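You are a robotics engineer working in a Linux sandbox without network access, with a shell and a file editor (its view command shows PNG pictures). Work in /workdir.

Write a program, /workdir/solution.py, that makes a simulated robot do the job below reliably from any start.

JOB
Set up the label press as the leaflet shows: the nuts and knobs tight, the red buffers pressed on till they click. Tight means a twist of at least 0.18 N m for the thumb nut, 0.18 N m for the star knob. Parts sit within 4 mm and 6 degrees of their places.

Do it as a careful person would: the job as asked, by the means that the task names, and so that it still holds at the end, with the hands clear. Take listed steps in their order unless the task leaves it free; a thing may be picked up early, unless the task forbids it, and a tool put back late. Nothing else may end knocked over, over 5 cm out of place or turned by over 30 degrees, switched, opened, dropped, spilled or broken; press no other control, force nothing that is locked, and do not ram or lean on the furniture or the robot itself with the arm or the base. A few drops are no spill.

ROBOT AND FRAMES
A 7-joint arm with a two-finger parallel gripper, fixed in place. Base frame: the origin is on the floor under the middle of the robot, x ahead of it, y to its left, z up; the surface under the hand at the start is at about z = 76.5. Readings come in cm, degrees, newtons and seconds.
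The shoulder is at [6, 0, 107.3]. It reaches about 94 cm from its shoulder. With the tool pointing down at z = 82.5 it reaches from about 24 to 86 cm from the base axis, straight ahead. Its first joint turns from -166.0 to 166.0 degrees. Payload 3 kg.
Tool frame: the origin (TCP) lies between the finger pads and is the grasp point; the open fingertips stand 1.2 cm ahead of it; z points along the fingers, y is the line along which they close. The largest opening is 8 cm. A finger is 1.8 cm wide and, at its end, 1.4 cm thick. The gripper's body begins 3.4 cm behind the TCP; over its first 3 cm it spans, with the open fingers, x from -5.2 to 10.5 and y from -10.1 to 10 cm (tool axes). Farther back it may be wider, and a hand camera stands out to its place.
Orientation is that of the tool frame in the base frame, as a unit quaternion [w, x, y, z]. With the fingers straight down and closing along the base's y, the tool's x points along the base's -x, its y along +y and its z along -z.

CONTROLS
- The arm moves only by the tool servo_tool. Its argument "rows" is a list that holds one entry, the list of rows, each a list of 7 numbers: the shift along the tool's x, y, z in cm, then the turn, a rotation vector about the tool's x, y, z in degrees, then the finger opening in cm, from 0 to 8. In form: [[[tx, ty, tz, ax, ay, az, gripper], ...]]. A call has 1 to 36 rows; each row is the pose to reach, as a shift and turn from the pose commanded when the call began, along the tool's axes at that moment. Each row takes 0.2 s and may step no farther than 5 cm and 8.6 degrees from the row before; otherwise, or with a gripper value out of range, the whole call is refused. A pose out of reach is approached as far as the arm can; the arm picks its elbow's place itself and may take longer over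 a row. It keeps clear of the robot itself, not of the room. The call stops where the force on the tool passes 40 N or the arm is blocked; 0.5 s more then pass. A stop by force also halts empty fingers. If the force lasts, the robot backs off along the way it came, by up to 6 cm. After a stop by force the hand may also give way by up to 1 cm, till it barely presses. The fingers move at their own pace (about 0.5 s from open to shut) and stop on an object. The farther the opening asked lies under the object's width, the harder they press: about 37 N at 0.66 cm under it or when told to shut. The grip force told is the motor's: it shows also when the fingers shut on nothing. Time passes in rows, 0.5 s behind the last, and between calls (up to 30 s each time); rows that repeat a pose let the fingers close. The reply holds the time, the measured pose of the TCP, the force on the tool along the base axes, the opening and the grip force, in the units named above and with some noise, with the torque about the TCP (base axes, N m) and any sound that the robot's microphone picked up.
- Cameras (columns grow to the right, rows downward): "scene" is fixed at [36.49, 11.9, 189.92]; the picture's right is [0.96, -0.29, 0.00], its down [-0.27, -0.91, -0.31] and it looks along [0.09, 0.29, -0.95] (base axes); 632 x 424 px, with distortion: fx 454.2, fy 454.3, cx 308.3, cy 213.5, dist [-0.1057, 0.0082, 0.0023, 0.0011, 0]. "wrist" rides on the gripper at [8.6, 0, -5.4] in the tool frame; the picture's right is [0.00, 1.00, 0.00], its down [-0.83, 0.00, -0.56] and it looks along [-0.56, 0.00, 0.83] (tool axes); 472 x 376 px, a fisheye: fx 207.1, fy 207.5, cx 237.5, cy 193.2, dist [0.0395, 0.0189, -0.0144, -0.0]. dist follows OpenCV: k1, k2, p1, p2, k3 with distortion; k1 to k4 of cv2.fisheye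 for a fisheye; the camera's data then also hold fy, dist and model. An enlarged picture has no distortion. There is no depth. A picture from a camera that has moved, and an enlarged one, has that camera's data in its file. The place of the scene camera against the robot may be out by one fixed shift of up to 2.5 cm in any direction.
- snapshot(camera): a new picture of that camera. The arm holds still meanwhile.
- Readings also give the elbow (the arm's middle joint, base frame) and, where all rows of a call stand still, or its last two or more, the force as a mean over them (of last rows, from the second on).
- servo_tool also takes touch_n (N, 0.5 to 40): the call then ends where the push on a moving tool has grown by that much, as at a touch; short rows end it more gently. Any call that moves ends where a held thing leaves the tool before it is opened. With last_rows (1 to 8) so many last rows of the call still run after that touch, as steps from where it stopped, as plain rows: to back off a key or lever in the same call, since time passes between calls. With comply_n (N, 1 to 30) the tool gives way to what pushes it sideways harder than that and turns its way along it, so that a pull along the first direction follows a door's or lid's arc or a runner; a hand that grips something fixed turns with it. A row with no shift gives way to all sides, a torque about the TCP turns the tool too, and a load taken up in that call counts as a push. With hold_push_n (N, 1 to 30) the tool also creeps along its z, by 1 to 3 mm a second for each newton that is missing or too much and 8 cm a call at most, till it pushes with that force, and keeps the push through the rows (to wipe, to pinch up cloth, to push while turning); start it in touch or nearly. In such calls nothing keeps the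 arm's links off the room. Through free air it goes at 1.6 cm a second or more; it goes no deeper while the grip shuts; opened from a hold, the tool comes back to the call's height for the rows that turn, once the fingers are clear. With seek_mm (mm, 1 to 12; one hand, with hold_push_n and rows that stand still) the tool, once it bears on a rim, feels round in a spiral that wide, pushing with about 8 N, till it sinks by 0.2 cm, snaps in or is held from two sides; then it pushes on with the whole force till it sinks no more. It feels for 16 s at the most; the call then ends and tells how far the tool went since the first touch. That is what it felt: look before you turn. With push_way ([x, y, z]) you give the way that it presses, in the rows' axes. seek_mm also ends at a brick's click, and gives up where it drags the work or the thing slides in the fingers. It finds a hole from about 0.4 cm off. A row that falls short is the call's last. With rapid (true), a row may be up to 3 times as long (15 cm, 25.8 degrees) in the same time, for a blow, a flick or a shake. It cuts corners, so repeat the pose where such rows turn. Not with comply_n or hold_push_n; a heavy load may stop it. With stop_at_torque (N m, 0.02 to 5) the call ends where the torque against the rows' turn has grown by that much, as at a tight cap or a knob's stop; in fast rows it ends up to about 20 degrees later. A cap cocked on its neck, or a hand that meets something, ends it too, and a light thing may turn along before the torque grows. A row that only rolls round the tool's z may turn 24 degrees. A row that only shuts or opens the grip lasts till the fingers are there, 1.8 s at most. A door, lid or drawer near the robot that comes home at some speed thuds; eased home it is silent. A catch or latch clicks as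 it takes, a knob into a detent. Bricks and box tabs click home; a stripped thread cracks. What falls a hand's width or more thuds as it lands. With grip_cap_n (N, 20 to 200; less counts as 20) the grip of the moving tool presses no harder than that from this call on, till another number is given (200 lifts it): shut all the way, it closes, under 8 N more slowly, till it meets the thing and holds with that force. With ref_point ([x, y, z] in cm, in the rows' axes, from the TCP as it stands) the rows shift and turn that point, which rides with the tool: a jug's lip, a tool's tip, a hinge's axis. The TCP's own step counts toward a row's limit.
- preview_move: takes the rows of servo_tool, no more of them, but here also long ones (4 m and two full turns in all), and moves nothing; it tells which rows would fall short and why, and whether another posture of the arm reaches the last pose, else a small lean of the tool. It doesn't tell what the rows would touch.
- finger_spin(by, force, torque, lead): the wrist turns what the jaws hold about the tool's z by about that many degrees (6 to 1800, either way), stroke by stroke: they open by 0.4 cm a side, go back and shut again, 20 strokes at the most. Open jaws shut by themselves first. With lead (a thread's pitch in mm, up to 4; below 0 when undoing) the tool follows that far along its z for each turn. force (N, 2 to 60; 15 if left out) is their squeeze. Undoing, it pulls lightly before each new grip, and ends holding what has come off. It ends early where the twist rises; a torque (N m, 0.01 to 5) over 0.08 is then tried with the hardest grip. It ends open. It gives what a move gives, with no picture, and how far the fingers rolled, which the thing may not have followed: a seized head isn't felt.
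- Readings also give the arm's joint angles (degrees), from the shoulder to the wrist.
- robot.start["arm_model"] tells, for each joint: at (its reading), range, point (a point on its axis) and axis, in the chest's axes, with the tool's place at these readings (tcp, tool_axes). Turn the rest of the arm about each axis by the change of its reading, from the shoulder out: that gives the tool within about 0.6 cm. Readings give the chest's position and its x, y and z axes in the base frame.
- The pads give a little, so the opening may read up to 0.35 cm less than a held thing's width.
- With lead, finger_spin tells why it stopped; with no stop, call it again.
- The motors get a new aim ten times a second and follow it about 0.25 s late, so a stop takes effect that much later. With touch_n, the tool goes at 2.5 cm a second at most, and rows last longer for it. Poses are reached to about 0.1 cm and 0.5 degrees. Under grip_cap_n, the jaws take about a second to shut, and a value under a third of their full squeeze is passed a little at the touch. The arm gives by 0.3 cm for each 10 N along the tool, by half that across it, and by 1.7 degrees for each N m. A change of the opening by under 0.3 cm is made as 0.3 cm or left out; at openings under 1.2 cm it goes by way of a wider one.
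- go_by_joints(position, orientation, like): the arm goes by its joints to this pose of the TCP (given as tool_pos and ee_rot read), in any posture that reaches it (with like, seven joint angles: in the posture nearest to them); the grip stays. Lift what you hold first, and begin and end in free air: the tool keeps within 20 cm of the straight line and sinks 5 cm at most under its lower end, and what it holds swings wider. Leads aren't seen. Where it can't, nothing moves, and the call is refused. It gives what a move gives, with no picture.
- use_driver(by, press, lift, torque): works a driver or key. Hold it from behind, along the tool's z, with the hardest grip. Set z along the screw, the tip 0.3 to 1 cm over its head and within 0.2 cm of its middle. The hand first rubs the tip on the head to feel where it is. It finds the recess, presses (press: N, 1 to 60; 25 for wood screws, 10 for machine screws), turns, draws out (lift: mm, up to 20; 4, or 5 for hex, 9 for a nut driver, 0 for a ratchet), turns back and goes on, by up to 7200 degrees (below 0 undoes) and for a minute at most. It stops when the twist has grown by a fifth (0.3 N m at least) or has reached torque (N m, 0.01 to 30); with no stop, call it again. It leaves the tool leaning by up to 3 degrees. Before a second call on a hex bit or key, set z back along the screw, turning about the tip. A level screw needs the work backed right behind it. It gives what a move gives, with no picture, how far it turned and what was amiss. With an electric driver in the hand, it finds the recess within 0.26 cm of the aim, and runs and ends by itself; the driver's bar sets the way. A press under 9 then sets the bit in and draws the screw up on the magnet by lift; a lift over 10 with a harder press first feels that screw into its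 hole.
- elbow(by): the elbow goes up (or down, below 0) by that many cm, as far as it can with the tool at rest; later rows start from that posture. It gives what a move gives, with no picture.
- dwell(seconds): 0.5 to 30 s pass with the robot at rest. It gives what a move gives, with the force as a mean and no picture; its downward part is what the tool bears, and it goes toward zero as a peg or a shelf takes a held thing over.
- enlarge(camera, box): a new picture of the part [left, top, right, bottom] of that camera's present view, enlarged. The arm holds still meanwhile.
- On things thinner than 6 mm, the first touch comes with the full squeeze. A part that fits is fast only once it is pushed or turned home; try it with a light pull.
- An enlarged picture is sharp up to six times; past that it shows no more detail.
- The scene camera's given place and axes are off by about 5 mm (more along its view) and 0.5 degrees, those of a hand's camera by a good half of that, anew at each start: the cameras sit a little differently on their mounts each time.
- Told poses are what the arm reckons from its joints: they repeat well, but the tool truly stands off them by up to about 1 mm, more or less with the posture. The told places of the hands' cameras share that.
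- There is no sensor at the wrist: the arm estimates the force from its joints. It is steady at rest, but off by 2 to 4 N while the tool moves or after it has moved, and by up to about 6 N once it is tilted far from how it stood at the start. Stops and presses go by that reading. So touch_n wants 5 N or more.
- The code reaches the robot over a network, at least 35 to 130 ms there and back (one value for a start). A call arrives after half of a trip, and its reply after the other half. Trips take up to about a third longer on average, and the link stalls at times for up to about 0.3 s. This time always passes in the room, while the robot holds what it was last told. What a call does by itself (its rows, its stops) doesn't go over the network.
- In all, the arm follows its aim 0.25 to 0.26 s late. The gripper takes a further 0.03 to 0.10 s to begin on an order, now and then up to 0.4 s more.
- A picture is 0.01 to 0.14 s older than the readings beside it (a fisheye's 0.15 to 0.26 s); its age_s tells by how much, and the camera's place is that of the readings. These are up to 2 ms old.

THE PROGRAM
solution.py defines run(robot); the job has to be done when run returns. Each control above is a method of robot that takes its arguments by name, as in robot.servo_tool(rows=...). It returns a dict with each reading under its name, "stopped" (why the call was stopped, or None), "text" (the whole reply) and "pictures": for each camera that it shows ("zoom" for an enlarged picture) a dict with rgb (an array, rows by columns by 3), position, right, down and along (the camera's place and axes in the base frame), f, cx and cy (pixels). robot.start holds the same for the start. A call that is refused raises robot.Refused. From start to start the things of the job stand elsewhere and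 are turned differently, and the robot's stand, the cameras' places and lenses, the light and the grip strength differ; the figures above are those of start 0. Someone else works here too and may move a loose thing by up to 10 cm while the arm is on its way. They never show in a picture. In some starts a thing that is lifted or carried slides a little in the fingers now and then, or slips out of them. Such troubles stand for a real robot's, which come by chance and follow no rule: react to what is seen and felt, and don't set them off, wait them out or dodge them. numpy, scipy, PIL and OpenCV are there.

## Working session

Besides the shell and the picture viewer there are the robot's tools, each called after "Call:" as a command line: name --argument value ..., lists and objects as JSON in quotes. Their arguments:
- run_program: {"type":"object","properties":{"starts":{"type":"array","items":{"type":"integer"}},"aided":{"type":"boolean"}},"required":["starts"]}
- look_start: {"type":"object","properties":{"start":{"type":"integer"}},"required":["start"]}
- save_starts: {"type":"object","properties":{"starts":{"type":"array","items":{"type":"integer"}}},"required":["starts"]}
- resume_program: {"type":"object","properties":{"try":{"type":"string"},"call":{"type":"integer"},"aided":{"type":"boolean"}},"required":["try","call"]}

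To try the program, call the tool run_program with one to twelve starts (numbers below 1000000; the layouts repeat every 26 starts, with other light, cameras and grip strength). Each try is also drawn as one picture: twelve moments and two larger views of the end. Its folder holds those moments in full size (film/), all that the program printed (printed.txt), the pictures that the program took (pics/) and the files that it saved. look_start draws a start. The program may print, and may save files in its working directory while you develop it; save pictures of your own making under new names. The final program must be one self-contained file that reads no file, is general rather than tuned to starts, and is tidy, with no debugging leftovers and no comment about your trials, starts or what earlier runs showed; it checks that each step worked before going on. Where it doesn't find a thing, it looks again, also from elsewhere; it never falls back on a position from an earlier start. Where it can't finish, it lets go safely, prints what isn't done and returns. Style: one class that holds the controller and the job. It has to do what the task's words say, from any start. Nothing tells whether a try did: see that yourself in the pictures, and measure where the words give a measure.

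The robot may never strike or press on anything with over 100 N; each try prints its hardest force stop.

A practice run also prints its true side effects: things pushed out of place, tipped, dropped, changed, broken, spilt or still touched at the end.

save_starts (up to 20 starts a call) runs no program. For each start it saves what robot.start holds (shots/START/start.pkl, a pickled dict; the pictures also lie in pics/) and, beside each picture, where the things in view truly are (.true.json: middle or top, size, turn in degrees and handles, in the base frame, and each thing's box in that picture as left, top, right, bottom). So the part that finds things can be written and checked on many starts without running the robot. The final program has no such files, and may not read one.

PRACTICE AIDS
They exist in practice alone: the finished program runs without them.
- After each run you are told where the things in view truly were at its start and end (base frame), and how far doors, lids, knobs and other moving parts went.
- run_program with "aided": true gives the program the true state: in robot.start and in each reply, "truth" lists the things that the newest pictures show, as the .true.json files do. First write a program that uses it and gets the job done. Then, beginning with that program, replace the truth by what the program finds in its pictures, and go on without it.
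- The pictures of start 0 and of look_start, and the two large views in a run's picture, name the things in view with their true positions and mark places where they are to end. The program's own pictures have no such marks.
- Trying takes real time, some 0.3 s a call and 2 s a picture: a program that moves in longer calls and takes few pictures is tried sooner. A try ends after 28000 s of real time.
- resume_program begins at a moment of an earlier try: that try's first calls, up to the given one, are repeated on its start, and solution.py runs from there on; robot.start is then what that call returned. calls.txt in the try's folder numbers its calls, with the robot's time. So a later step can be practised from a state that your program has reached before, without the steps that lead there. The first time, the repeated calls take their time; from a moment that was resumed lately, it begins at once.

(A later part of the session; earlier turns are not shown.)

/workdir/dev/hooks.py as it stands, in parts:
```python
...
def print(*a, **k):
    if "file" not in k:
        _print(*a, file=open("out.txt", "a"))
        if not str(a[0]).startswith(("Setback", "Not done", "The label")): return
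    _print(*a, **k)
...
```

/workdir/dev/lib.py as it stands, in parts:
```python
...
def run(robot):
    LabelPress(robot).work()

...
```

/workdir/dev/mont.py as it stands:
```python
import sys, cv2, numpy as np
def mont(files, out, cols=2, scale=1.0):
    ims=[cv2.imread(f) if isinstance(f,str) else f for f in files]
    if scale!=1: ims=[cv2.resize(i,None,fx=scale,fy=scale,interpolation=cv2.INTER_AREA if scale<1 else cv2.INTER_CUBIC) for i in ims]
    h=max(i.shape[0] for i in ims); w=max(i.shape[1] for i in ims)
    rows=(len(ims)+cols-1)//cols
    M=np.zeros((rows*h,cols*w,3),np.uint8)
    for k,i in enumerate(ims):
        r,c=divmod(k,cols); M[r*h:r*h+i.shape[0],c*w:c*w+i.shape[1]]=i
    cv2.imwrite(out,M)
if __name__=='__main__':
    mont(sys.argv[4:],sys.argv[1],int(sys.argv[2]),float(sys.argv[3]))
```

```bash
cd /workdir; f() { grep -v "straightened\|in hand\|over: \|width " runs/021_start$1/out.txt; }; echo == 33; f 33 | grep -A16 "CHAOS drop nut" | cut -c1-150;  f 33 | tail -12 | cut -c1-150; echo == 64;  f 64 | grep -A16 "CHAOS drop knob" | cut -c1-170; echo == 28; f 28 | grep -B7 -A12 "squeegee does not" | cut -c1-150; grep -c preview runs/021_*/out.txt | tr '\n' ' '
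```

```text
== 33
CHAOS drop nut board [-6.6 11.6  8.5]
Setback: CHAOS slip
STEP 6 nut t 1237.1 call 625 cpu 276
  examined nut support 0.58 merit 0.58 [39.2 47.7 77.6] tilt 64
     truth [([39.0, 47.3, 77.6], 50), ([48.7, 36.7, 81.2], 0)]
Setback: the nut can't be taken where it lies
STEP 6 nut t 1269.0 call 640 cpu 289
  examined nut support 0.54 merit 0.48 [39.3 47.8 77.9] tilt 100
     truth [([39.0, 47.3, 77.6], 50), ([48.7, 36.7, 81.2], 0)]
  examined nut support 0.61 merit 0.58 [39.2 47.6 77.6] tilt 73
     truth [([39.0, 47.3, 77.6], 50), ([48.7, 36.7, 81.2], 0)]
Setback: the nut can't be taken where it lies
STEP 6 nut t 1372.8 call 687 cpu 321
  examined nut support 0.51 merit 0.45 [39.  47.7 78.1] tilt 106
     truth [([39.0, 47.3, 77.6], 50), ([48.7, 36.7, 81.2], 0)]
  examined nut support 0.56 merit 0.51 [39.  47.5 77.8] tilt 93
     truth [([39.0, 47.3, 77.6], 50), ([48.7, 36.7, 81.2], 0)]
  examined nut support 0.69 merit 0.58 [42.2 50.3 75.3] tilt 175
     truth [([42.2, 50.2, 75.2], 180), ([48.7, 36.7, 81.2], 0)]
Setback: the nut can't be taken where it lies
STEP 6 nut t 1720.2 call 839 cpu 481
  shifting nut
  pick nut support 0.44 [0.   0.01 0.  ] tilt 10 roll -9 w 2.55 cost 1.6
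Setback: the nut is not where it was
STEP 6 nut t 1735.6 call 849 cpu 485
  shifting nut
  pick nut support 0.42 [-0.  0.  0.] tilt 10 roll -9 w 2.55 cost 1.6
Setback: the nut is not where it was
Not done: nut, platen, buffer, buffer, peg, peg, screen, clamp, knob, knob, pot, squeegee
== 64
CHAOS drop knob board [14.7  1.5  8.6]
Setback: CHAOS slip
  examined knob support 0.84 merit 0.87 [56.9 28.8 78.9] tilt 2
     truth []
STEP 14 knob t 1124.5 call 546 cpu 115
  remeasured support 0.82 [-0.01  0.02 -0.   -0.04  0.   -0.05]
  examined knob support 0.89 merit 0.92 [56.9 28.9 79. ] tilt 0
     truth []
  shifting knob
  pick knob support 0.90 [ 0.02  0.02 -0.67] tilt 0 roll 75 w 2.8 cost 0.1
   lowered: gap 0.02 off [-0.07 -0.04] [ 0.4  0.4 -0.2] F [0.7, 0.6, 0.7] 
STEP 14 knob t 1183.8 call 575 cpu 126
  remeasured support 0.83 [-0.01 -0.01 -0.   -0.03  0.    0.01]
  pick knob support 0.08 [-0.07 -0.03  0.11] tilt 0 roll 103 w 2.8 cost 0.1
Setback: the knob is not where it was
  examined knob support 0.41 merit 0.43 [68.5  7.  75.9] tilt 54
     truth []
== 28
   lowered: gap 1.52 off [0.15 0.01] [-0.4  0.1 -0.3] F [2.3, -1.2, 3.4] 
   push: gap 1.49 off [0.16 0.02] F [2.7, -1.5, 8.4]
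   stopped: stopped in row 3: it sank and bears again, or is held from two sides; the commanded pose is now the measured one 1839.5
   seek: gap 0.02 off [ 0.5  -0.06] F [-1.0, -0.8, 2.6] []
   placed support 0.86 [ 0.46 -0.05 -0.01] [ 0.1 -0.6 -1.3]
   placed support 0.88 [ 0.49 -0.03 -0.13] [-0.1 -0.1 -1.1]
   placed support 0.89 [ 0.48 -0.1  -0.13] [ 0.2  0.  -1.1]
Setback: the squeegee does not sit in its place
  examined squeegee support 0.38 merit 0.35 [50.1 21.7 81.3] tilt 32
     truth [([50.4, 21.8, 79.2], 0)]
  examined squeegee support 0.43 merit 0.28 [35.5 40.5 82.1] tilt 31
     truth []
  examined squeegee support 0.42 merit 0.39 [49.9 22.2 80.1] tilt 43
     truth [([50.4, 21.8, 79.2], 0)]
  examined squeegee support 0.28 merit 0.22 [50.8 21.  78.7] tilt 68
     truth [([50.4, 21.8, 79.2], 0)]
STEP 17 squeegee t 1997.6 call 926 cpu 236
  examined squeegee support 0.31 merit 0.18 [49.9 30.2 81.6] tilt 53
     truth []
  examined squeegee support 0.35 merit 0.24 [37.1 42.1 82.1] tilt 31
runs/021_start27/out.txt:0 runs/021_start28/out.txt:0 runs/021_start31/out.txt:0 runs/021_start33/out.txt:0 runs/021_start35/out.txt:0 runs/021_start36/out.txt:0 runs/021_start52/out.txt:0 runs/021_start55/out.txt:0 runs/021_start58/out.txt:0 runs/021_start63/out.txt:0 runs/021_start64/out.txt:0 runs/021_start67/out.txt:0 
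```

```bash
cd /workdir; export OMP_NUM_THREADS=1; python3 - <<'EOF'
import glob,subprocess
def pick(d,pat,lo,hi): return [f for f in sorted(glob.glob(f'runs/021_start{d}/f*{pat}*.jpg')) if lo<=int(f.split('/f')[1].split('_')[0])<=hi]
a=pick(33,'scan',615,630)[:1]+pick(33,'pick_nut',839,860)[:1]+pick(64,'scan',575,590)[:1]+pick(64,'pick_knob',575,595)[:1]+pick(64,'scan',590,600)[:1]+pick(28,'sits_squeegee',800,900)[:1]
print(a); subprocess.run(['python3','dev/mont.py','/tmp/m.png','3','0.8',*a])
EOF
```

```text
['runs/021_start33/f625_scan.jpg', 'runs/021_start33/f845_pick_nut.jpg', 'runs/021_start64/f584_scan.jpg', 'runs/021_start64/f587_pick_knob.jpg', 'runs/021_start64/f591_scan.jpg', 'runs/021_start28/f864_sits_squeegee.jpg']
```

View /tmp/m.png

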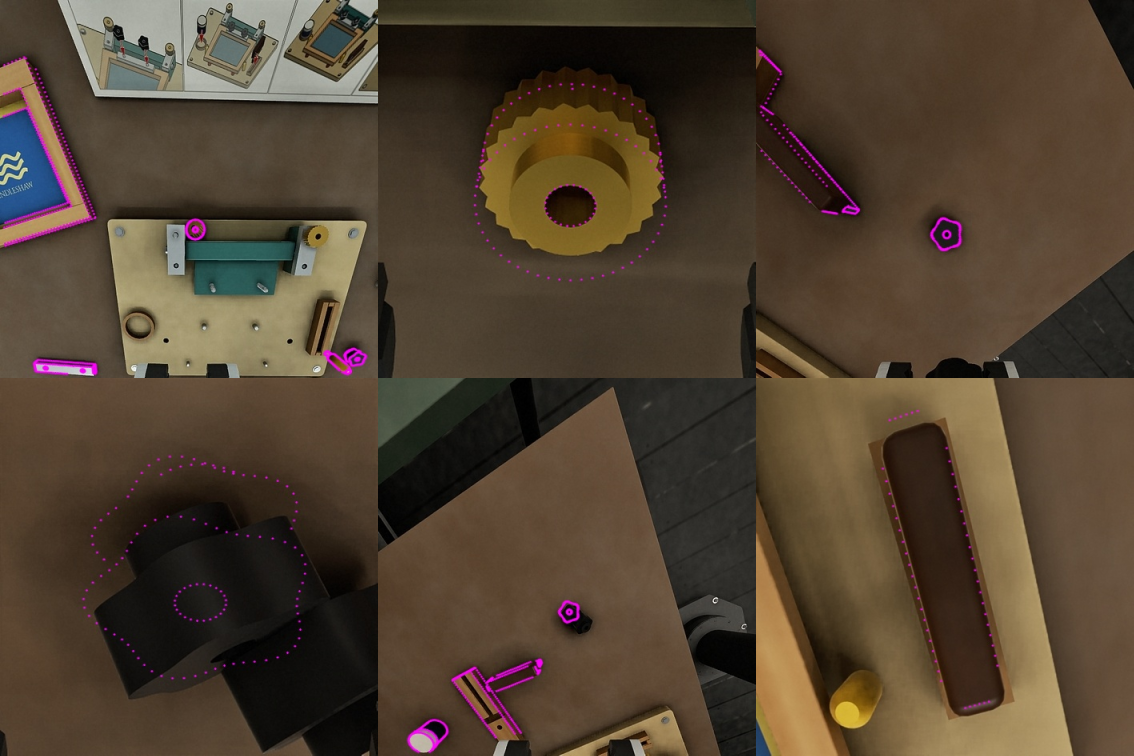

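```bash
cd /workdir; grep -E "^(57[1-9]|58[0-6]) servo" runs/021_start64/log.txt | sed 's/ee_rot[^|]*|//; s/| torque[^|]*//; s/| joint angles[^|]*//; s/| joints allow[^|]*//; s/| mean force[^|]*//' | cut -c1-230;  f() { grep -v "straightened\|in hand\|over: \|width " runs/021_start$1/out.txt; }; echo == 52; f 52 | grep -B4 -A1 "did not get" | cut -c1-170 | head -24; echo == 36; f 36 | grep -B4 "has turned" | cut -c1-150; grep -B3 "has turned" runs/021_start36/out.txt | grep "in hand" | cut -c1-170
```

```text
572 servo_tool {'rows': 8} -> time: 1177.9 | tool_pos: [61.41, 13.22, 77.34] |  force: [-0.8, 0.8, 0.5] | width: 2.98 | grip_force: 29.0 
573 servo_tool {'rows': 12, 'touch_n': 7} -> time: 1180.8 | tool_pos: [61.44, 13.3, 75.85] |  force: [0.7, 0.6, 0.7] | width: 2.98 | grip_force: 29.3 | stopped in row 11: the force on the tool changed by as much as was asked; the 
574 servo_tool {'rows': 3} -> time: 1182.2 | tool_pos: [61.36, 13.25, 75.84] |  force: [0.1, 1.5, 0.3] | width: 3.78 | grip_force: 0.2 
575 servo_tool {'rows': 5} -> time: 1183.8 | tool_pos: [61.45, 13.22, 79.78] |  force: [-0.3, 1.4, -2.4] | width: 3.78 | grip_force: 0.0 
577 servo_tool {'rows': 16} -> time: 1187.8 | tool_pos: [49.82, 49.9, 92.32] |  force: [1.2, 0.1, 0.8] | width: 3.78 | grip_force: 0.1 
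580 servo_tool {'rows': 18} -> time: 1192.3 | tool_pos: [42.95, 42.9, 92.28] |  force: [0.3, 1.2, -2.7] | width: 3.78 | grip_force: 0.0 
583 servo_tool {'rows': 15} -> time: 1197.1 | tool_pos: [63.74, 5.95, 88.69] |  force: [0.0, 1.5, -0.4] | width: 3.78 | grip_force: 0.0 
586 servo_tool {'rows': 17} -> time: 1202.5 | tool_pos: [70.73, 5.99, 79.32] |  force: [0.8, 2.6, -0.8] | width: 4.18 | grip_force: 0.1 
== 52
CHAOS drop peg board [11.  -8.   5.3]
Setback: CHAOS slip
   stopped: stopped in row 21: the force on the tool passed its limit at 40 N (the readings are from after the stop); the commanded pose is now the measured one 971.9
   miss [-0.1  0.  -0.5] [ 0. -0.  0.] [6.1, 26.2, 15.2, 131.0, -16.7, 24.3, -54.7] stopped in row 21: the force on the tool passed its limit at 40 N (the readings are fr
Setback: the arm did not get where it was sent
   stopped: stopped in row 12: the force on the tool passed its limit at 40 N (the readings are from after the stop); the commanded pose is now the measured one 975.2
   miss [-0.1  0.1 -0.5] [-0.  0.  0.] [0.8, 27.0, 20.0, 130.8, -21.8, 25.3, -81.3] stopped in row 12: the force on the tool passed its limit at 40 N (the readings are fr
Setback: the arm did not get where it was sent
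   stopped: stopped in row 16: the force on the tool passed its limit at 40 N (the readings are from after the stop); the commanded pose is now the measured one 979.3
   miss [-0.1 -0.1 -0.5] [ 0.  0. -1.] [10.1, 26.0, 11.5, 130.6, -12.8, 24.5, -28.3] stopped in row 16: the force on the tool passed its limit at 40 N (the readings are f
Setback: the arm did not get where it was sent
   lowered: gap 0.52 off [-0.03 -0.11] [-0.  -0.2  0. ] F [0.3, 0.8, -0.5] 
== 36
   placed support 0.98 [0.06 0.02 0.  ] [-0.   0.2  0.2]
STEP 14 knob t 1249.0 call 625 cpu 157
  remeasured support 0.72 [ 0.01  0.02 -0.   -0.04 -0.01 -0.06]
  pick knob support 0.87 [-0.15  0.04  0.28] tilt 0 roll 147 w 2.8 cost 0.1
Setback: the knob has turned in the fingers
--
   placed support 0.89 [ 0.09 -0.02  0.05] [-0.1  0.2 36.1]
STEP 15 knob t 1516.3 call 728 cpu 168
  remeasured support 0.80 [-0.06  0.02 -0.01 -0.03  0.01 -0.06]
  pick knob support 0.85 [-0.1   0.01  6.46] tilt 3 roll 74 w 2.8 cost 0.5
Setback: the knob has turned in the fingers
   in hand 0.66 [ 0.04 -0.02 -0.    0.5  -0.69 -1.47] | free 0.73 [ 0.06 -0.08 -0.02] [ 2.4 -1.1 -2.4] SLID
   in hand 0.50 [ 0.04  0.09  0.    0.3  -0.74 -0.18] | free 0.62 [ 0.17  0.08 -0.19] [ 0.5 -6.2  0.1] SLID
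```

```bash
cd /workdir && wc -l src/*.py && ls dev && cat dev/build.py && cat dev/hooks.py
```

```text
  316 src/a_geo.py
  295 src/b_models.py
  256 src/c_vision.py
  941 src/d_job.py
 1808 total
base.py
board0.pkl
build.py
collect.py
colours.pkl
colours.py
d_job_v1.py
e1.py
e2.py
e3.py
e4.py
ed.py
fit_board.py
fit_board2.py
fit_parts.py
fitdims.py
geo.py
hooks.py
ims.pkl
lib.py
m1.png
m2.png
m3.png
m4.png
maps.py
mont.py
pick.py
show.py
t1.py
t10.py
t11.py
t2.py
t3.py
t4.py
t5.py
t6.py
t7.py
t8.py
t9.py
testplan.py
testrec.py
util.py
view0.py
x1.py
x2.py
x3.py
x4.py
x5.py
x6.py
x7.py
"""build.py [final] | [state.pkl] [experiment.py]"""
import sys,pickle,base64,re,numpy as np
src=''.join(open(f'/workdir/src/{n}.py').read() for n in ('a_geo','b_models','c_vision','d_job'))
a=sys.argv[1:]
hooks=open('/workdir/dev/hooks.py').read()
if a and a[0]=='final':
    out=''.join(l for l in src.splitlines(True) if not l.rstrip().endswith('# dev'))
else:
    state=None
    if a and a[0].endswith('.pkl'):
        d=pickle.load(open(a.pop(0),'rb')); w=dict(pickle.load(open('/workdir/shots/0/start.pkl','rb'))['pictures']['wrist']); w['rgb']=np.zeros((4,4,3),np.uint8); d['wrist']=w
        state=base64.b64encode(pickle.dumps(d)).decode(); print('resume at call',d['n'])
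    out=src+hooks+f'\nSTATE = {state!r}\n'+(open(a[0]).read() if a else '')
open('/workdir/solution.py','w').write(out)
open('/workdir/dev/lib.py','w').write(src+'\nimport pickle\n_LOG={}\n'+hooks[hooks.index('def _pack'):hooks.index('class DevPress')])
compile(out,'solution','exec')


# ======== development hooks
import pickle, base64, traceback, time as _time, sys as _s
_fit = fit
_LOG = dict(n=0, last=None)
def _draw(view, items, screens=()):
    im = np.ascontiguousarray(view.rgb[:, :, ::-1])
    for item, T in items:
        e = find_edges(view, item, T, 0.01, [*view.hand, *screens])
        if len(e.index):
            for p in project(view, apply(T, e.points)):
                cv2.circle(im, (int(p[0] * 16), int(p[1] * 16)), 12, (255, 0, 255), -1, cv2.LINE_AA, 4)
    return im
def _slim(v):
    return {k: x for k, x in vars(v).items() if k != "light"}
def fit(views, item, T, *a, **k):
    out = _fit(views, item, T, *a, **k)
    who = _s._getframe(1).f_code.co_name
    if who not in ("judge", "study_board", "<genexpr>", "<listcomp>") and views:
        name = next((n for n, p in PARTS.items() if p.shape is item), "x")
        tag = "f%03d_%s_%s" % (_LOG["n"], who, name)
        cv2.imwrite(tag + ".jpg", _draw(views[-1], [(item, out.T)], k.get("screens", a[3] if len(a) > 3 else ())))
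        pickle.dump(dict(views=[_slim(v) for v in views], name=name, T=T, a=a, k=k, out=out, tool=_LOG["job"].tool, truth=_LOG.get("truth")), open(tag + ".pkl", "wb"))
    return out
class _Counter:
    def __init__(s, robot): s._r = robot
    def __getattr__(s, n):
        x = getattr(s._r, n)
        if n in ("start", "Refused"): return x
        def call(**k):
            _LOG["n"] += 1
            r = x(**k)
            open("log.txt", "a").write("%d %s %s -> %s\n" % (_LOG["n"], n, {a: (len(b[0]) if a == "rows" else b) for a, b in k.items()}, " | ".join(l for l in r.get("text", "").split("\n") if not l.startswith(("chest", "elbow")))[:900]))
            if r.get("truth"): _LOG["truth"] = r["truth"]
            return r
        return call
def _pack(job):
    d = {k: v for k, v in vars(job).items() if k not in ("robot", "reply", "things", "board", "held", "tool")}
    def one(t): return {**{k: v for k, v in vars(t).items() if k not in ("cover",)}, "part": t.part.name}
    d["things"] = [one(t) for t in job.things]
    d["held"] = one(job.held) if job.held else None
    d["ground"] = None if job.ground is None else cv2.convexHull(cv2.findNonZero(job.ground.astype(np.uint8)))[:, 0]
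    d["n"] = _LOG["n"]
    return d
def _unpack(job, d):
    kinds = {**PARTS, "board": BOARD, "stand": STAND, "leaflet": LEAFLET}
    d = dict(d); _LOG["n"] = d.pop("n")
    def one(t): return Record(**{**t, "part": kinds[t["part"]]})
    vars(job).update(d)
    job.things = [one(t) for t in d["things"]]
    job.held = one(d["held"]) if d["held"] else None
    job.ground = None if d["ground"] is None else paint(MAP_SIZE, [d["ground"].astype(float)]) > 0
    job.board = job.things[0]
class DevPress(LabelPress):
    def save(self, tag):
        pickle.dump(_pack(self), open("state_%03d_%s.pkl" % (_LOG["n"], tag), "wb"))
    def install(self, name, *a):
        print("STEP", self.done, name, "t", self.reply["time"], "call", _LOG["n"], "cpu %.0f" % _time.process_time())
        self.save("step%d" % self.done)
        return super().install(name, *a)
    def tighten(self, *a):
        print("TIGHTEN", self.done, "t", self.reply["time"], "call", _LOG["n"])
        self.save("tighten%d" % self.done)
        return super().tighten(*a)
    def sits_at(self, thing, *a):
        out = super().sits_at(thing, *a)
        v = _LOG["view"]
        cv2.imwrite("f%03d_sits_%s.jpg" % (_LOG["n"], thing.part.name), _draw(v, [(thing.part.shape, thing.T)]))
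        return out
    def close_up(self, *a):
        _LOG["view"] = super().close_up(*a)
        return _LOG["view"]
    def recover(self):
        self.save("recover")
        return super().recover()
    def enlarge(self, *a):
        _LOG["view"] = super().enlarge(*a)
        return _LOG["view"]
    def scan(self, point, *a, **k):
        before = _pack(self); t = _time.process_time(); _LOG["view"] = None
        out = super().scan(point, *a, **k)
        v = _LOG["view"]
        if v is None: print("   no view for scan"); return out
        cv2.imwrite("f%03d_scan.jpg" % _LOG["n"], _draw(v, [(t.part.shape, t.T) for t in self.things if not t.fixed]))
        pickle.dump(dict(view=_slim(v), before=before, truth=_LOG.get("truth"), point=point, cpu=_time.process_time() - t), open("f%03d_scan.pkl" % _LOG["n"], "wb"))
        return out
    def examine(self, part, point, hints=()):
        global find_propped
        before, real = _pack(self), find_propped
        def spy(part, tops, *a):
            t = _time.process_time(); out = real(part, tops, *a)
            cv2.imwrite("f%03d_examine_%s.jpg" % (_LOG["n"], part.name), np.hstack([_draw(top.view, [(part.shape, out.T)], a[2]) for top in tops]))
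            pickle.dump(dict(views=[_slim(top.view) for top in tops], before=before, name=part.name, point=point, hints=list(hints), out=out, truth=_LOG.get("truth"), cpu=_time.process_time() - t), open("f%03d_examine.pkl" % _LOG["n"], "wb"))
            return out
        find_propped = spy
        try: out = super().examine(part, point, hints)
        finally: find_propped = real
        print("     truth", [(t["centre"], t.get("tilt")) for t in _LOG.get("truth") or [] if part.name in t["name"] and np.linalg.norm(np.array(t["centre"]) - point) < 20])
        return out
_print = print
def print(*a, **k):
    if "file" not in k:
        _print(*a, file=open("out.txt", "a"))
        if not str(a[0]).startswith(("Setback", "Not done", "The label")): return
    _print(*a, **k)
def run(robot):
    real = robot
    if STATE:
        d = pickle.loads(base64.b64decode(STATE))
        start = dict(robot.start); start["pictures"] = {"wrist": d.pop("wrist")}
        robot = _Counter(robot); robot.start = start
        if "ee_rot" not in start: start.update(real.dwell(seconds=0.5), pictures=start["pictures"])
        job = DevPress(robot); _LOG["job"] = job; _unpack(job, d); job.read(start)
    else:
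        job = DevPress(_Counter(robot)); _LOG["job"] = job
    try:
        experiment(job) if "experiment" in globals() else job.work()
    finally:
        job.save("end")
```

```bash
cd /workdir && sed -n 1,420p src/d_job.py
```

```text
# ---------------------------------------------------------------- the robot and its job

BOARD_HEIGHT = 76.5
TALLEST_PART = 5.5
TILTS = (0, 10, -10, 20, -20, 25, -25, 30, 35, 40, 45, 50, 55, 60)
# Styles of grasp: how much wider than the thing the fingers open, the hand's skew against it, and a penalty.
STYLES = [(1.4, (0, 0, 0), 0), (0.7, (0, 0, 0), 4),
          *[(1.6 + skew / 20, (0, 0, skew * s), 8 + skew / 5) for skew in (15, 30) for s in SIDES],
          *[(1.4 + skew / 12, (skew * s, 0, 0), 8 + skew / 4) for skew in (12, 20, 33) for s in SIDES]]
SCREWED = ("nut", "knob")
PRESSED = ("buffer",)
TIPPY = ("peg", "squeegee")
TWIST = 0.3
PITCH_MM = 1.0
SPIN = 880
SPIN_HEIGHT = 1.6
WANDERED_ELBOW = 50
ATTEMPTS = 12


def closings(thing, hold):
    """The headings and slopes of the hand with which the fingers close squarely on a grip."""
    if hold.across is not None:
        ways = [thing.T[:3, :3] @ hold.across]
    elif abs(thing.T[2, 2]) > 0.9:
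        ways = [(thing.T @ upright(0, 0, 0, yaw))[:3, 0] for yaw in range(0, 180, 15)]
    else:
        ways = [unit(np.cross(thing.T[:3, 2], Z))]
    return [(heading(s * way) - 90, np.degrees(np.arcsin(s * way[2]))) for way in ways for s in SIDES if abs(way[2]) < 0.65]


def like_poses(part, T):
    """The poses in which a part serves as well as in T."""
    return [T @ upright(0, 0, 0, yaw) for yaw in range(0, 360, part.period if part.period > 90 else 15)]


def settled(part, T, levels):
    """The pose made level, if the part lies nearly level at about one of these heights."""
    up = np.sign(T[2, 2]) * T[:3, 2]
    flat = about(apply(T, part.middle), turn_between(up, Z)) @ T
    gap = min((level - apply(flat, part.corners)[:, 2].min() for level in levels), key=abs)
    return raised(flat, gap) if up[2] > 0.995 and abs(gap) < 0.25 else T


def strain(T):
    """How awkward a pose is for the arm."""
    wrist, roll = wrist_of(T)
    return (max(0, np.linalg.norm(wrist - SHOULDER) - 70) * 0.6 + max(0, abs(roll - 45) - 140) / 15
            + max(0, overbend(T, wrist) - 5) / 8 + hand_lean(T) / 10)


def middle_of(thing):
    return apply(thing.T, thing.part.middle)


def corners_of(thing):
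    return apply(thing.T, thing.part.corners)


class LabelPress:
    """Finds the parts of the label press and puts them together as the leaflet shows."""

    def __init__(self, robot):
        self.robot = robot
        self.offset = np.zeros(3)
        self.read(robot.start)
        self.home = dict(position=list(self.reply["tool_pos"]), orientation=list(self.reply["ee_rot"]),
                         like=list(self.reply["joint angles"]))
        self.opening = 8.0
        self.mount = np.eye(4)
        self.table = BOARD_HEIGHT - BOARD_THICKNESS
        self.table_colour = None
        self.board = None
        self.things = []
        self.ground = None
        self.held = None
        self.shunned = []
        self.done = 0

    # ------------------------------------------------------------ moving

    def read(self, reply):
        """Takes in a reply. The offset brings told tool poses into the frame of the camera's told places."""
        self.reply = reply
        self.tool = np.eye(4)
        self.tool[:3, :3] = Rotation.from_quat(np.roll(reply["ee_rot"], -1)).as_matrix()
        self.tool[:3, 3] = reply["tool_pos"] + self.offset
        return reply

    def rows(self, poses):
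        steps = [inverse(self.tool) @ T for T in poses]
        return [[[*map(float, step[:3, 3]), *map(float, turn_of(step)), float(self.opening)] for step in steps]]

    def follow(self, poses, **options):
        """Goes through the poses; False if something stopped it."""
        for first in range(0, len(poses), 35):
            if self.read(self.robot.servo_tool(rows=self.rows(poses[first:first + 35]), **options))["stopped"]:
                if "as was asked" not in self.reply["stopped"]: print("   stopped:", self.reply["stopped"][:150], self.reply["time"])  # dev
                return False
            if "out of reach" in self.reply["text"]:
                print("   short:", self.reply["text"].split("out of reach")[1][:170], self.reply["joint angles"])  # dev
                break
        return True

    def passable(self, poses):
        """Whether the arm can go through the poses from its present posture."""
        rows = np.array(self.rows(poses[::-(1 + len(poses) // 36)][::-1]))
        turns = rows[0, :, 3:6]
        for before, turn in zip(turns, turns[1:]):
            if np.linalg.norm(turn - before) > 180:
                turn -= 360 * unit(turn)
        text = self.robot.preview_move(rows=rows.tolist())["text"]
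        if "fall short" in text: print("   preview", len(turns), text[17:230], self.reply["joint angles"])  # dev
        return "fall short" not in text

    def go(self, poses):
        """Goes through the poses in free air, and checks that the hand got there with all that it held."""
        arrived = self.follow(poses + poses[-1:])
        if self.held and not self.holding():
            raise RuntimeError(f"the {self.held.part.name} slipped out of the fingers")
        miss = inverse(poses[-1]) @ self.tool
        if not arrived or np.linalg.norm(miss[:3, 3]) > 0.8 or np.linalg.norm(turn_of(miss)) > 4:
            print("   miss", miss[:3, 3].round(1), turn_of(miss).round(0), self.reply["joint angles"], self.reply["stopped"])  # dev
            self.shunned.append(poses[-1])
            raise RuntimeError("the arm did not get where it was sent")

    def move(self, goal, pace=4.3):
        self.go(between(self.tool, goal, pace))

    def set_fingers(self, opening):
        self.opening = opening
        self.follow([self.tool] * 3)

    def relief(self, margin=0.0, without=(), extra=()):
        relief = relief_of([t for t in self.things if not any(t is w for w in without)] + list(extra), self.table)
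        return cv2.dilate(relief, disk(margin / CELL)) if margin else relief

    def moving_points(self, T):
        points = [hand_points(T, self.held.hold.width if self.held else self.opening)]
        if self.held:
            points.append(apply(T @ self.held.inside, self.held.part.points))
        return np.vstack(points)

    def routes(self, goal, relief):
        """Ways that lead straight up, across above everything, and straight down to the goal; the best first."""
        def drawn_in(T):
            outward = (T[:3, 3] - SHOULDER) * (1, 1, 0)
            return pose(-unit(outward) * np.clip(np.linalg.norm(outward) - 58, 0, 20)) @ T

        def levelled(T):
            return hand_pose(drawn_in(T)[:3, 3], hand_yaw(T))

        def legs(stops):
            return [T for a, b in zip(stops, stops[1:]) for T in between(a, b)]

        def at_least(T, z):
            return raised(T, max(0, z - T[2, 3]))

        options = []
        for detour in ([], [drawn_in(self.tool)], [drawn_in(goal)], [drawn_in(self.tool), drawn_in(goal)],
                       [levelled(self.tool), levelled(goal)]):
            stops = [self.tool, *detour, goal]
            z = max(T[2, 3] - headroom(relief, self.moving_points(T)) for T in [self.tool] + legs(stops)) + 1.5
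            stops = [at_least(T, z) for T in stops]
            poses = legs([self.tool, stops[0]]) + stops[:1] + legs(stops) + stops[-1:] + legs([stops[-1], goal])
            options.append((10 * sum(not in_reach(T, 0.3) for T in poses) + z + 0.3 * len(poses), poses))
        return [poses for _, poses in sorted(options, key=lambda option: option[0])]

    def straighten(self):
        """Takes the arm back to its first posture."""
        height = self.home["position"][2]
        self.follow(between(self.tool, raised(self.tool, height - self.tool[2, 3])))
        if self.tool[2, 3] > height - 4:
            with contextlib.suppress(self.robot.Refused):
                self.read(self.robot.go_by_joints(**self.home))
                print("   straightened", self.reply["joint angles"], self.reply["stopped"])  # dev

    def travel(self, goal):
        """Goes to a pose, high enough on the way to clear any loose part, as one may have been moved."""
        relief = np.maximum(self.relief(1.0), self.table + TALLEST_PART - 0.5)
        for again in (False, True):
            if again:
                self.straighten()
            for poses in self.routes(goal, relief):
                if self.passable(poses):
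                    self.go(poses)
                    return
        self.shunned.append(goal)
        raise RuntimeError("the arm finds no way to where it has to go")

    def dislike(self, T):
        """How awkward a pose is, the more so where the hand has failed before."""
        return strain(T) + sum(3.0 for bad in self.shunned if np.linalg.norm((bad - T)[:2, 3]) < 1.5
                               and np.linalg.norm(turn_of(inverse(bad) @ T)) < 20)

    # ------------------------------------------------------------ looking

    def view_of(self, picture):
        view = make_view(picture)
        tool = view.T @ inverse(LENS)
        self.tool, self.offset = tool, self.offset + tool[:3, 3] - self.tool[:3, 3]
        view.T = view.T @ self.mount
        boxes = finger_boxes(self.reply["width"]) + BODY_BOXES[:2]
        view.hand = moved(self.tool, shape(*[brick(*spans) for spans in boxes])).solids
        return view

    def snapshot(self):
        return self.view_of(self.robot.snapshot(camera="wrist")["pictures"]["wrist"])

    def enlarge(self, middle, half):
        middle = np.clip(middle, half, PICTURE_SIZE - half)
        frame_box = [int(v) for v in (*(middle - half), *(middle + half))]
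        return self.view_of(self.robot.enlarge(camera="wrist", box=frame_box)["pictures"]["zoom"])

    def close_up(self, points):
        """A picture that holds these points."""
        wide = make_view(self.robot.start["pictures"]["wrist"])
        wide.T = self.tool @ LENS @ self.mount
        pixels = project(wide, points).clip(0, PICTURE_SIZE)
        half = max(np.ptp(pixels, axis=0).max() / 2 + 12, 40)
        return self.snapshot() if half > 140 else self.enlarge((pixels.min(0) + pixels.max(0)) / 2, half)

    def eye_pose(self, point, distance, yaw, tilt, sight=CLEAR_SIGHT):
        """The tool pose from which the camera sees a point clear of the fingers."""
        T = hand_pose((0, 0, 0), yaw, tilt)
        ray = np.array([-np.sin(np.radians(sight)), 0, np.cos(np.radians(sight))])
        T[:3, 3] = point - T[:3, :3] @ (distance * ray + LENS[:3, 3])
        return T

    def look_at(self, point, distance, turn=0.0, side=Z):
        """Brings the camera to that side of a point, turned by about that much from how it stands."""
        if abs(self.reply["joint angles"][2]) > WANDERED_ELBOW and not self.held:
            self.straighten()
        relief, options = self.relief(2.0), []
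        for change, tilt, extra in itertools.product(range(-180, 180, 15), (-12, 0, 14, 28, 40), (0, 6, 12)):
            T = self.eye_pose(point, distance + extra, hand_yaw(self.tool) + turn + change, tilt)
            aside = np.linalg.norm(unit((T @ LENS)[:3, 3] - point) - unit(side))
            options.append((abs(change) / 90 + 4.8 * aside + extra / 3, T))
        for _, T in sorted(options, key=lambda option: option[0]):
            if in_reach(T) and self.dislike(T) < strain(T) + 1 and headroom(relief, self.moving_points(T)) > 2.5:
                self.travel(T)
                return True
        return False

    def calibrate(self):
        """Finds the board, and with it how the camera sits on the hand."""
        view = self.snapshot()
        places = [(x, y, BOARD_HEIGHT) for x, y in ((45, 35), (55, 0), (10, 55), (45, -35))]
        while True:
            self.table_colour = np.median(log_colours(view.rgb[PALM].reshape(-1, 3)), 0) + TABLE_ON_WHITE
            merit, T = find_board(top_view(view, (*self.tool[:2, 3], BOARD_HEIGHT), 70, 0.5, self.table_colour))
            if merit > 0.5 and self.study_board(T):
                return
            if not places:
                raise RuntimeError("the board was not found")
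            self.look_at(T[:3, 3] if merit > 0.2 and len(places) == 4 else np.array(places[-1]), 40)
            places.pop()
            view = self.snapshot()

    def study_board(self, T):
        """Looks at the board from all sides and fits its pose together with the camera's mount."""
        loose = (1, 1, 1, 0, 0, 3)
        self.mount = np.eye(4)
        self.look_at(T[:3, 3], 38)
        wide, close = [self.snapshot()], []
        _, T = find_board(top_view(wide[0], T[:3, 3], 40, 0.5, self.table_colour))
        T = fit(wide, BOARD_RIM, T, loose, (1.5, 1.0, 0.6, 0.3)).T
        self.things = [Record(part=BOARD, T=T, fixed=True)]
        facing = heading(T[:3, 3] - SHOULDER) + 180
        for roll, tilt, distance in ((-90, 0, 27), (0, -10, 22), (0, 25, 30), (90, 25, 22), (180, 28, 28), (180, 0, 20)):
            eye = self.eye_pose(T[:3, 3], distance, facing + roll, tilt, 20)
            if in_reach(eye) and self.follow(between(self.tool, eye) + [eye]):
                wide.append(self.snapshot())
                close.append(self.enlarge(PICTURE_SIZE / 2 - (0, 70), 110))
        rough = fit(wide, BOARD_RIM, T, loose, (1.8, 1.4, 1.0, 0.7, 0.5, 0.3), mount_spread=(0.5,) * 6)
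        for view in close:
            view.T = view.T @ rough.mount
        T = max((fit(wide, BOARD.shape, rough.T @ upright(0, 0, 0, yaw), loose, (0.2,)) for yaw in (0, 180)),
                key=lambda fitted: fitted.support).T
        fine = fit(wide + close, BOARD.shape, T, loose, (0.3, 0.2, 0.15, 0.1, 0.06), mount_spread=(0.5,) * 6)
        print("board", fine.T[:3, 3].round(2), "support %.2f" % fine.support)  # dev
        if fine.support < 0.6 or len(close) < 4:
            return False
        self.mount, self.table = rough.mount @ fine.mount, fine.T[2, 3] - BOARD_THICKNESS
        self.board = Record(part=BOARD, T=fine.T, fixed=True)
        self.things = [self.board]
        beside = apply(fine.T, [(x * s, y, -BOARD_THICKNESS) for s in SIDES for x in range(21, 28) for y in range(-15, 16)])
        colours = []
        for view in wide:
            pixels = project(view, beside)
            seen = in_picture(view, pixels) & ~hidden(beside, view.T[:3, 3], view.hand, 0)
            colours.append(log_colours(sample(view.rgb, pixels[None])[0][seen]))
        self.table_colour = np.median(np.vstack(colours), 0)
        return True

    def on_table(self, x, y):
        return apply(self.board.T, (x, y, -BOARD_THICKNESS))

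    def levels_at(self, place, margin):
        """The heights at which a thing may lie at a place."""
        beyond = (np.abs(apply(inverse(self.board.T), (*place, 0))[:2]) - BOARD.size[:2] / 2).max()
        return [self.table] * int(beyond > -margin) + [self.table + BOARD_THICKNESS] * int(beyond <= margin)

    def screens(self, point, radius, without=None):
        """The solids near a point that may hide something."""
        solids = [s for t in self.things if t is not without for s in moved(t.T, shape(solids=t.part.solids)).solids]
        return [s for s in solids if np.linalg.norm(np.clip(point, s.corners.min(0), s.corners.max(0)) - point) < radius]

    def scan(self, point, distance, turn=0.0, afresh=None):
        """Looks at the table round a point and brings the list of things up to date; one kind is sought afresh."""
        if not self.look_at(point, distance, turn):
            return
        view = self.enlarge(PICTURE_SIZE / 2 - (0, 70), 125)
        height = view.T[2, 3] - self.table
        top = top_view(view, (*point[:2], self.table), 0.85 * height, 0.05 + 0.002 * height, self.table_colour)
        taken = off_table(top)
        for thing in self.things:
            if thing.fixed:
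                taken |= grown(top, shadow(top, thing.part.solids[thing is self.board:], thing.T), 0.2)
        screens = moved(self.board.T, shape(solids=BOARD.solids[:1])).solids
        kept, rivals, doubtful = [], [], []
        for thing in self.things:
            if thing.fixed or not in_view(top, thing):
                kept.append(thing)
            elif (checked := judge(top, thing, taken, screens, (0.2, 0.2, 0, 0, 0, 3))).quality > 0.72:
                (rivals if thing.part is afresh else kept).append(checked)
            else:
                doubtful.append(thing)
        for thing in kept:
            if not thing.fixed:
                taken |= grown(top, shadow(top, thing.part.solids, thing.T), 0.25)
        self.things = kept + recognise(top, [STAND, *PARTS.values()], taken, self.levels_at, screens, rivals)
        for thing in self.things[len(kept):]:
            taken |= thing.cover
        for thing in doubtful:
            if (coloured(top, thing.part.colours) & ~taken)[shadow(top, thing.part.solids, thing.T)].mean() > 0.4:
                thing.quality = min(thing.quality, 0.5)
                self.things.append(thing)

    def survey(self, turn=0.0):
        """Looks over the whole table."""
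        for x, y, distance in ((-36, 6, 40), (0, -4, 36), (30, -6, 32), (46, 4, 32), (34, 20, 34), (0, 16, 36)):
            self.scan(self.on_table(x, y), distance, turn)
            turn = 0.0

    def examine(self, part, point, hints=()):
        """Looks for a part round a point from three sides, as it may be propped on something; None if it isn't seen."""
        tops, facing = [], heading(point - SHOULDER)
        for side in (180, 70, -70):
            if self.look_at(point, 24 + part.size.max() / 2, side=apply(upright(0, 0, 0, facing + side), (0.45, 0, 1))):
                view = self.enlarge(PICTURE_SIZE / 2 - (0, 60), 110)
                tops.append(top_view(view, point, 13 + part.size.max() / 2, 0.1, self.table_colour))
        known = [t for t in self.things if t.fixed or t.quality > 0.8]
        if len(tops) < 2:
            return None
        screens = [s for t in known if np.linalg.norm(middle_of(t) - point) < 25 for s in moved(t.T, t.part.shape).solids]
        seen = find_propped(part, tops, known, self.table, screens, hints)
        print("  examined", part.name, "support %.2f merit %.2f" % (seen.support, seen.merit), apply(seen.T, part.middle).round(1), "tilt %.0f" % np.degrees(np.arccos(np.clip(seen.T[2, 2], -1, 1))))  # dev
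        if seen.merit < 0.5:
            return None
        thing = Record(part=part, T=settled(part, seen.T, self.levels_at(seen.T[:2, 3], 3.0)), fixed=False, quality=0.85)
        self.things = [t for t in self.things if t.fixed or t.quality > 0.8
                       or np.linalg.norm(middle_of(t) - middle_of(thing)) > part.size.max() / 2] + [thing]
        return thing

    def missing(self, part):
        """Whether fewer parts of a kind are known than the press needs."""
        known = sum(t.part is part and (t.fixed or t.quality > 0.55) for t in self.things)
        return known < sum(name == part.name for name, _, _ in STEPS)

    def search(self, part, near=None):
        """Looks for a missing part: round where it went missing, all over the table, and on the press."""
        if near is not None and self.missing(part):
            self.examine(part, near)
        if self.missing(part):
            self.survey(90)
        for place in ((-9, 5, 0), (9, 5, 0), (0, -7, 0)):
            if self.missing(part):
                self.examine(part, apply(self.board.T, place))

    def find_leaflet(self):
        for turn in (0, 90, 90):
            self.look_at(self.on_table(0, 20), 42, turn)
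            found = find_leaflet(top_view(self.snapshot(), self.on_table(0, 25), 55, 0.3, self.table_colour), self.board.T)
            print("leaflet", (inverse(self.board.T) @ found.T)[:2, 3].round(1), "support %.2f" % found.support)  # dev
            if found.support > 0.5:
                self.things.append(Record(part=LEAFLET, T=found.T, fixed=True))
                return
        raise RuntimeError("the leaflet was not found")

    def get_bearings(self):
        """Finds the board, the leaflet and the loose parts; the table reaches at least as far as they do."""
        self.calibrate()
        self.move(raised(self.tool, 12))
        self.find_leaflet()
        self.survey()
        corners = np.vstack([corners_of(t) for t in self.things if t.fixed or t.quality > 0.7])
        self.ground = paint(MAP_SIZE, [(corners[:, :2] - MAP_CORNER) / CELL]) > 0
        print([(t.part.name, round(t.quality, 2)) for t in self.things if not t.fixed])  # dev
        return True

    def remeasure(self, thing):
        """Measures the pose of a placed part anew, from two sides."""
        views = []
        for turn in (0, 90):
            if self.look_at(middle_of(thing), 20, turn):
                views.append(self.close_up(corners_of(thing)))
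        seen = fit(views, thing.part.shape, thing.T, (0.15, 0.15, 0.02, 0.2, 0.05, 1), (0.25, 0.15, 0.1, 0.06),
                   thing.T[:3, :3], self.screens(middle_of(thing), 15, thing))
        print("  remeasured support %.2f" % seen.support, seen.change.round(2))  # dev
        if seen.support > 0.4:
            thing.T = seen.T

    def locate(self, name, goals):
        """The handiest loose part of a kind, freshly seen from near by."""
        def trouble(thing):
            plan = self.plan(thing, goals)
            return (plan.cost if plan else 20) + 60 * max(0, 0.7 - thing.quality)
```

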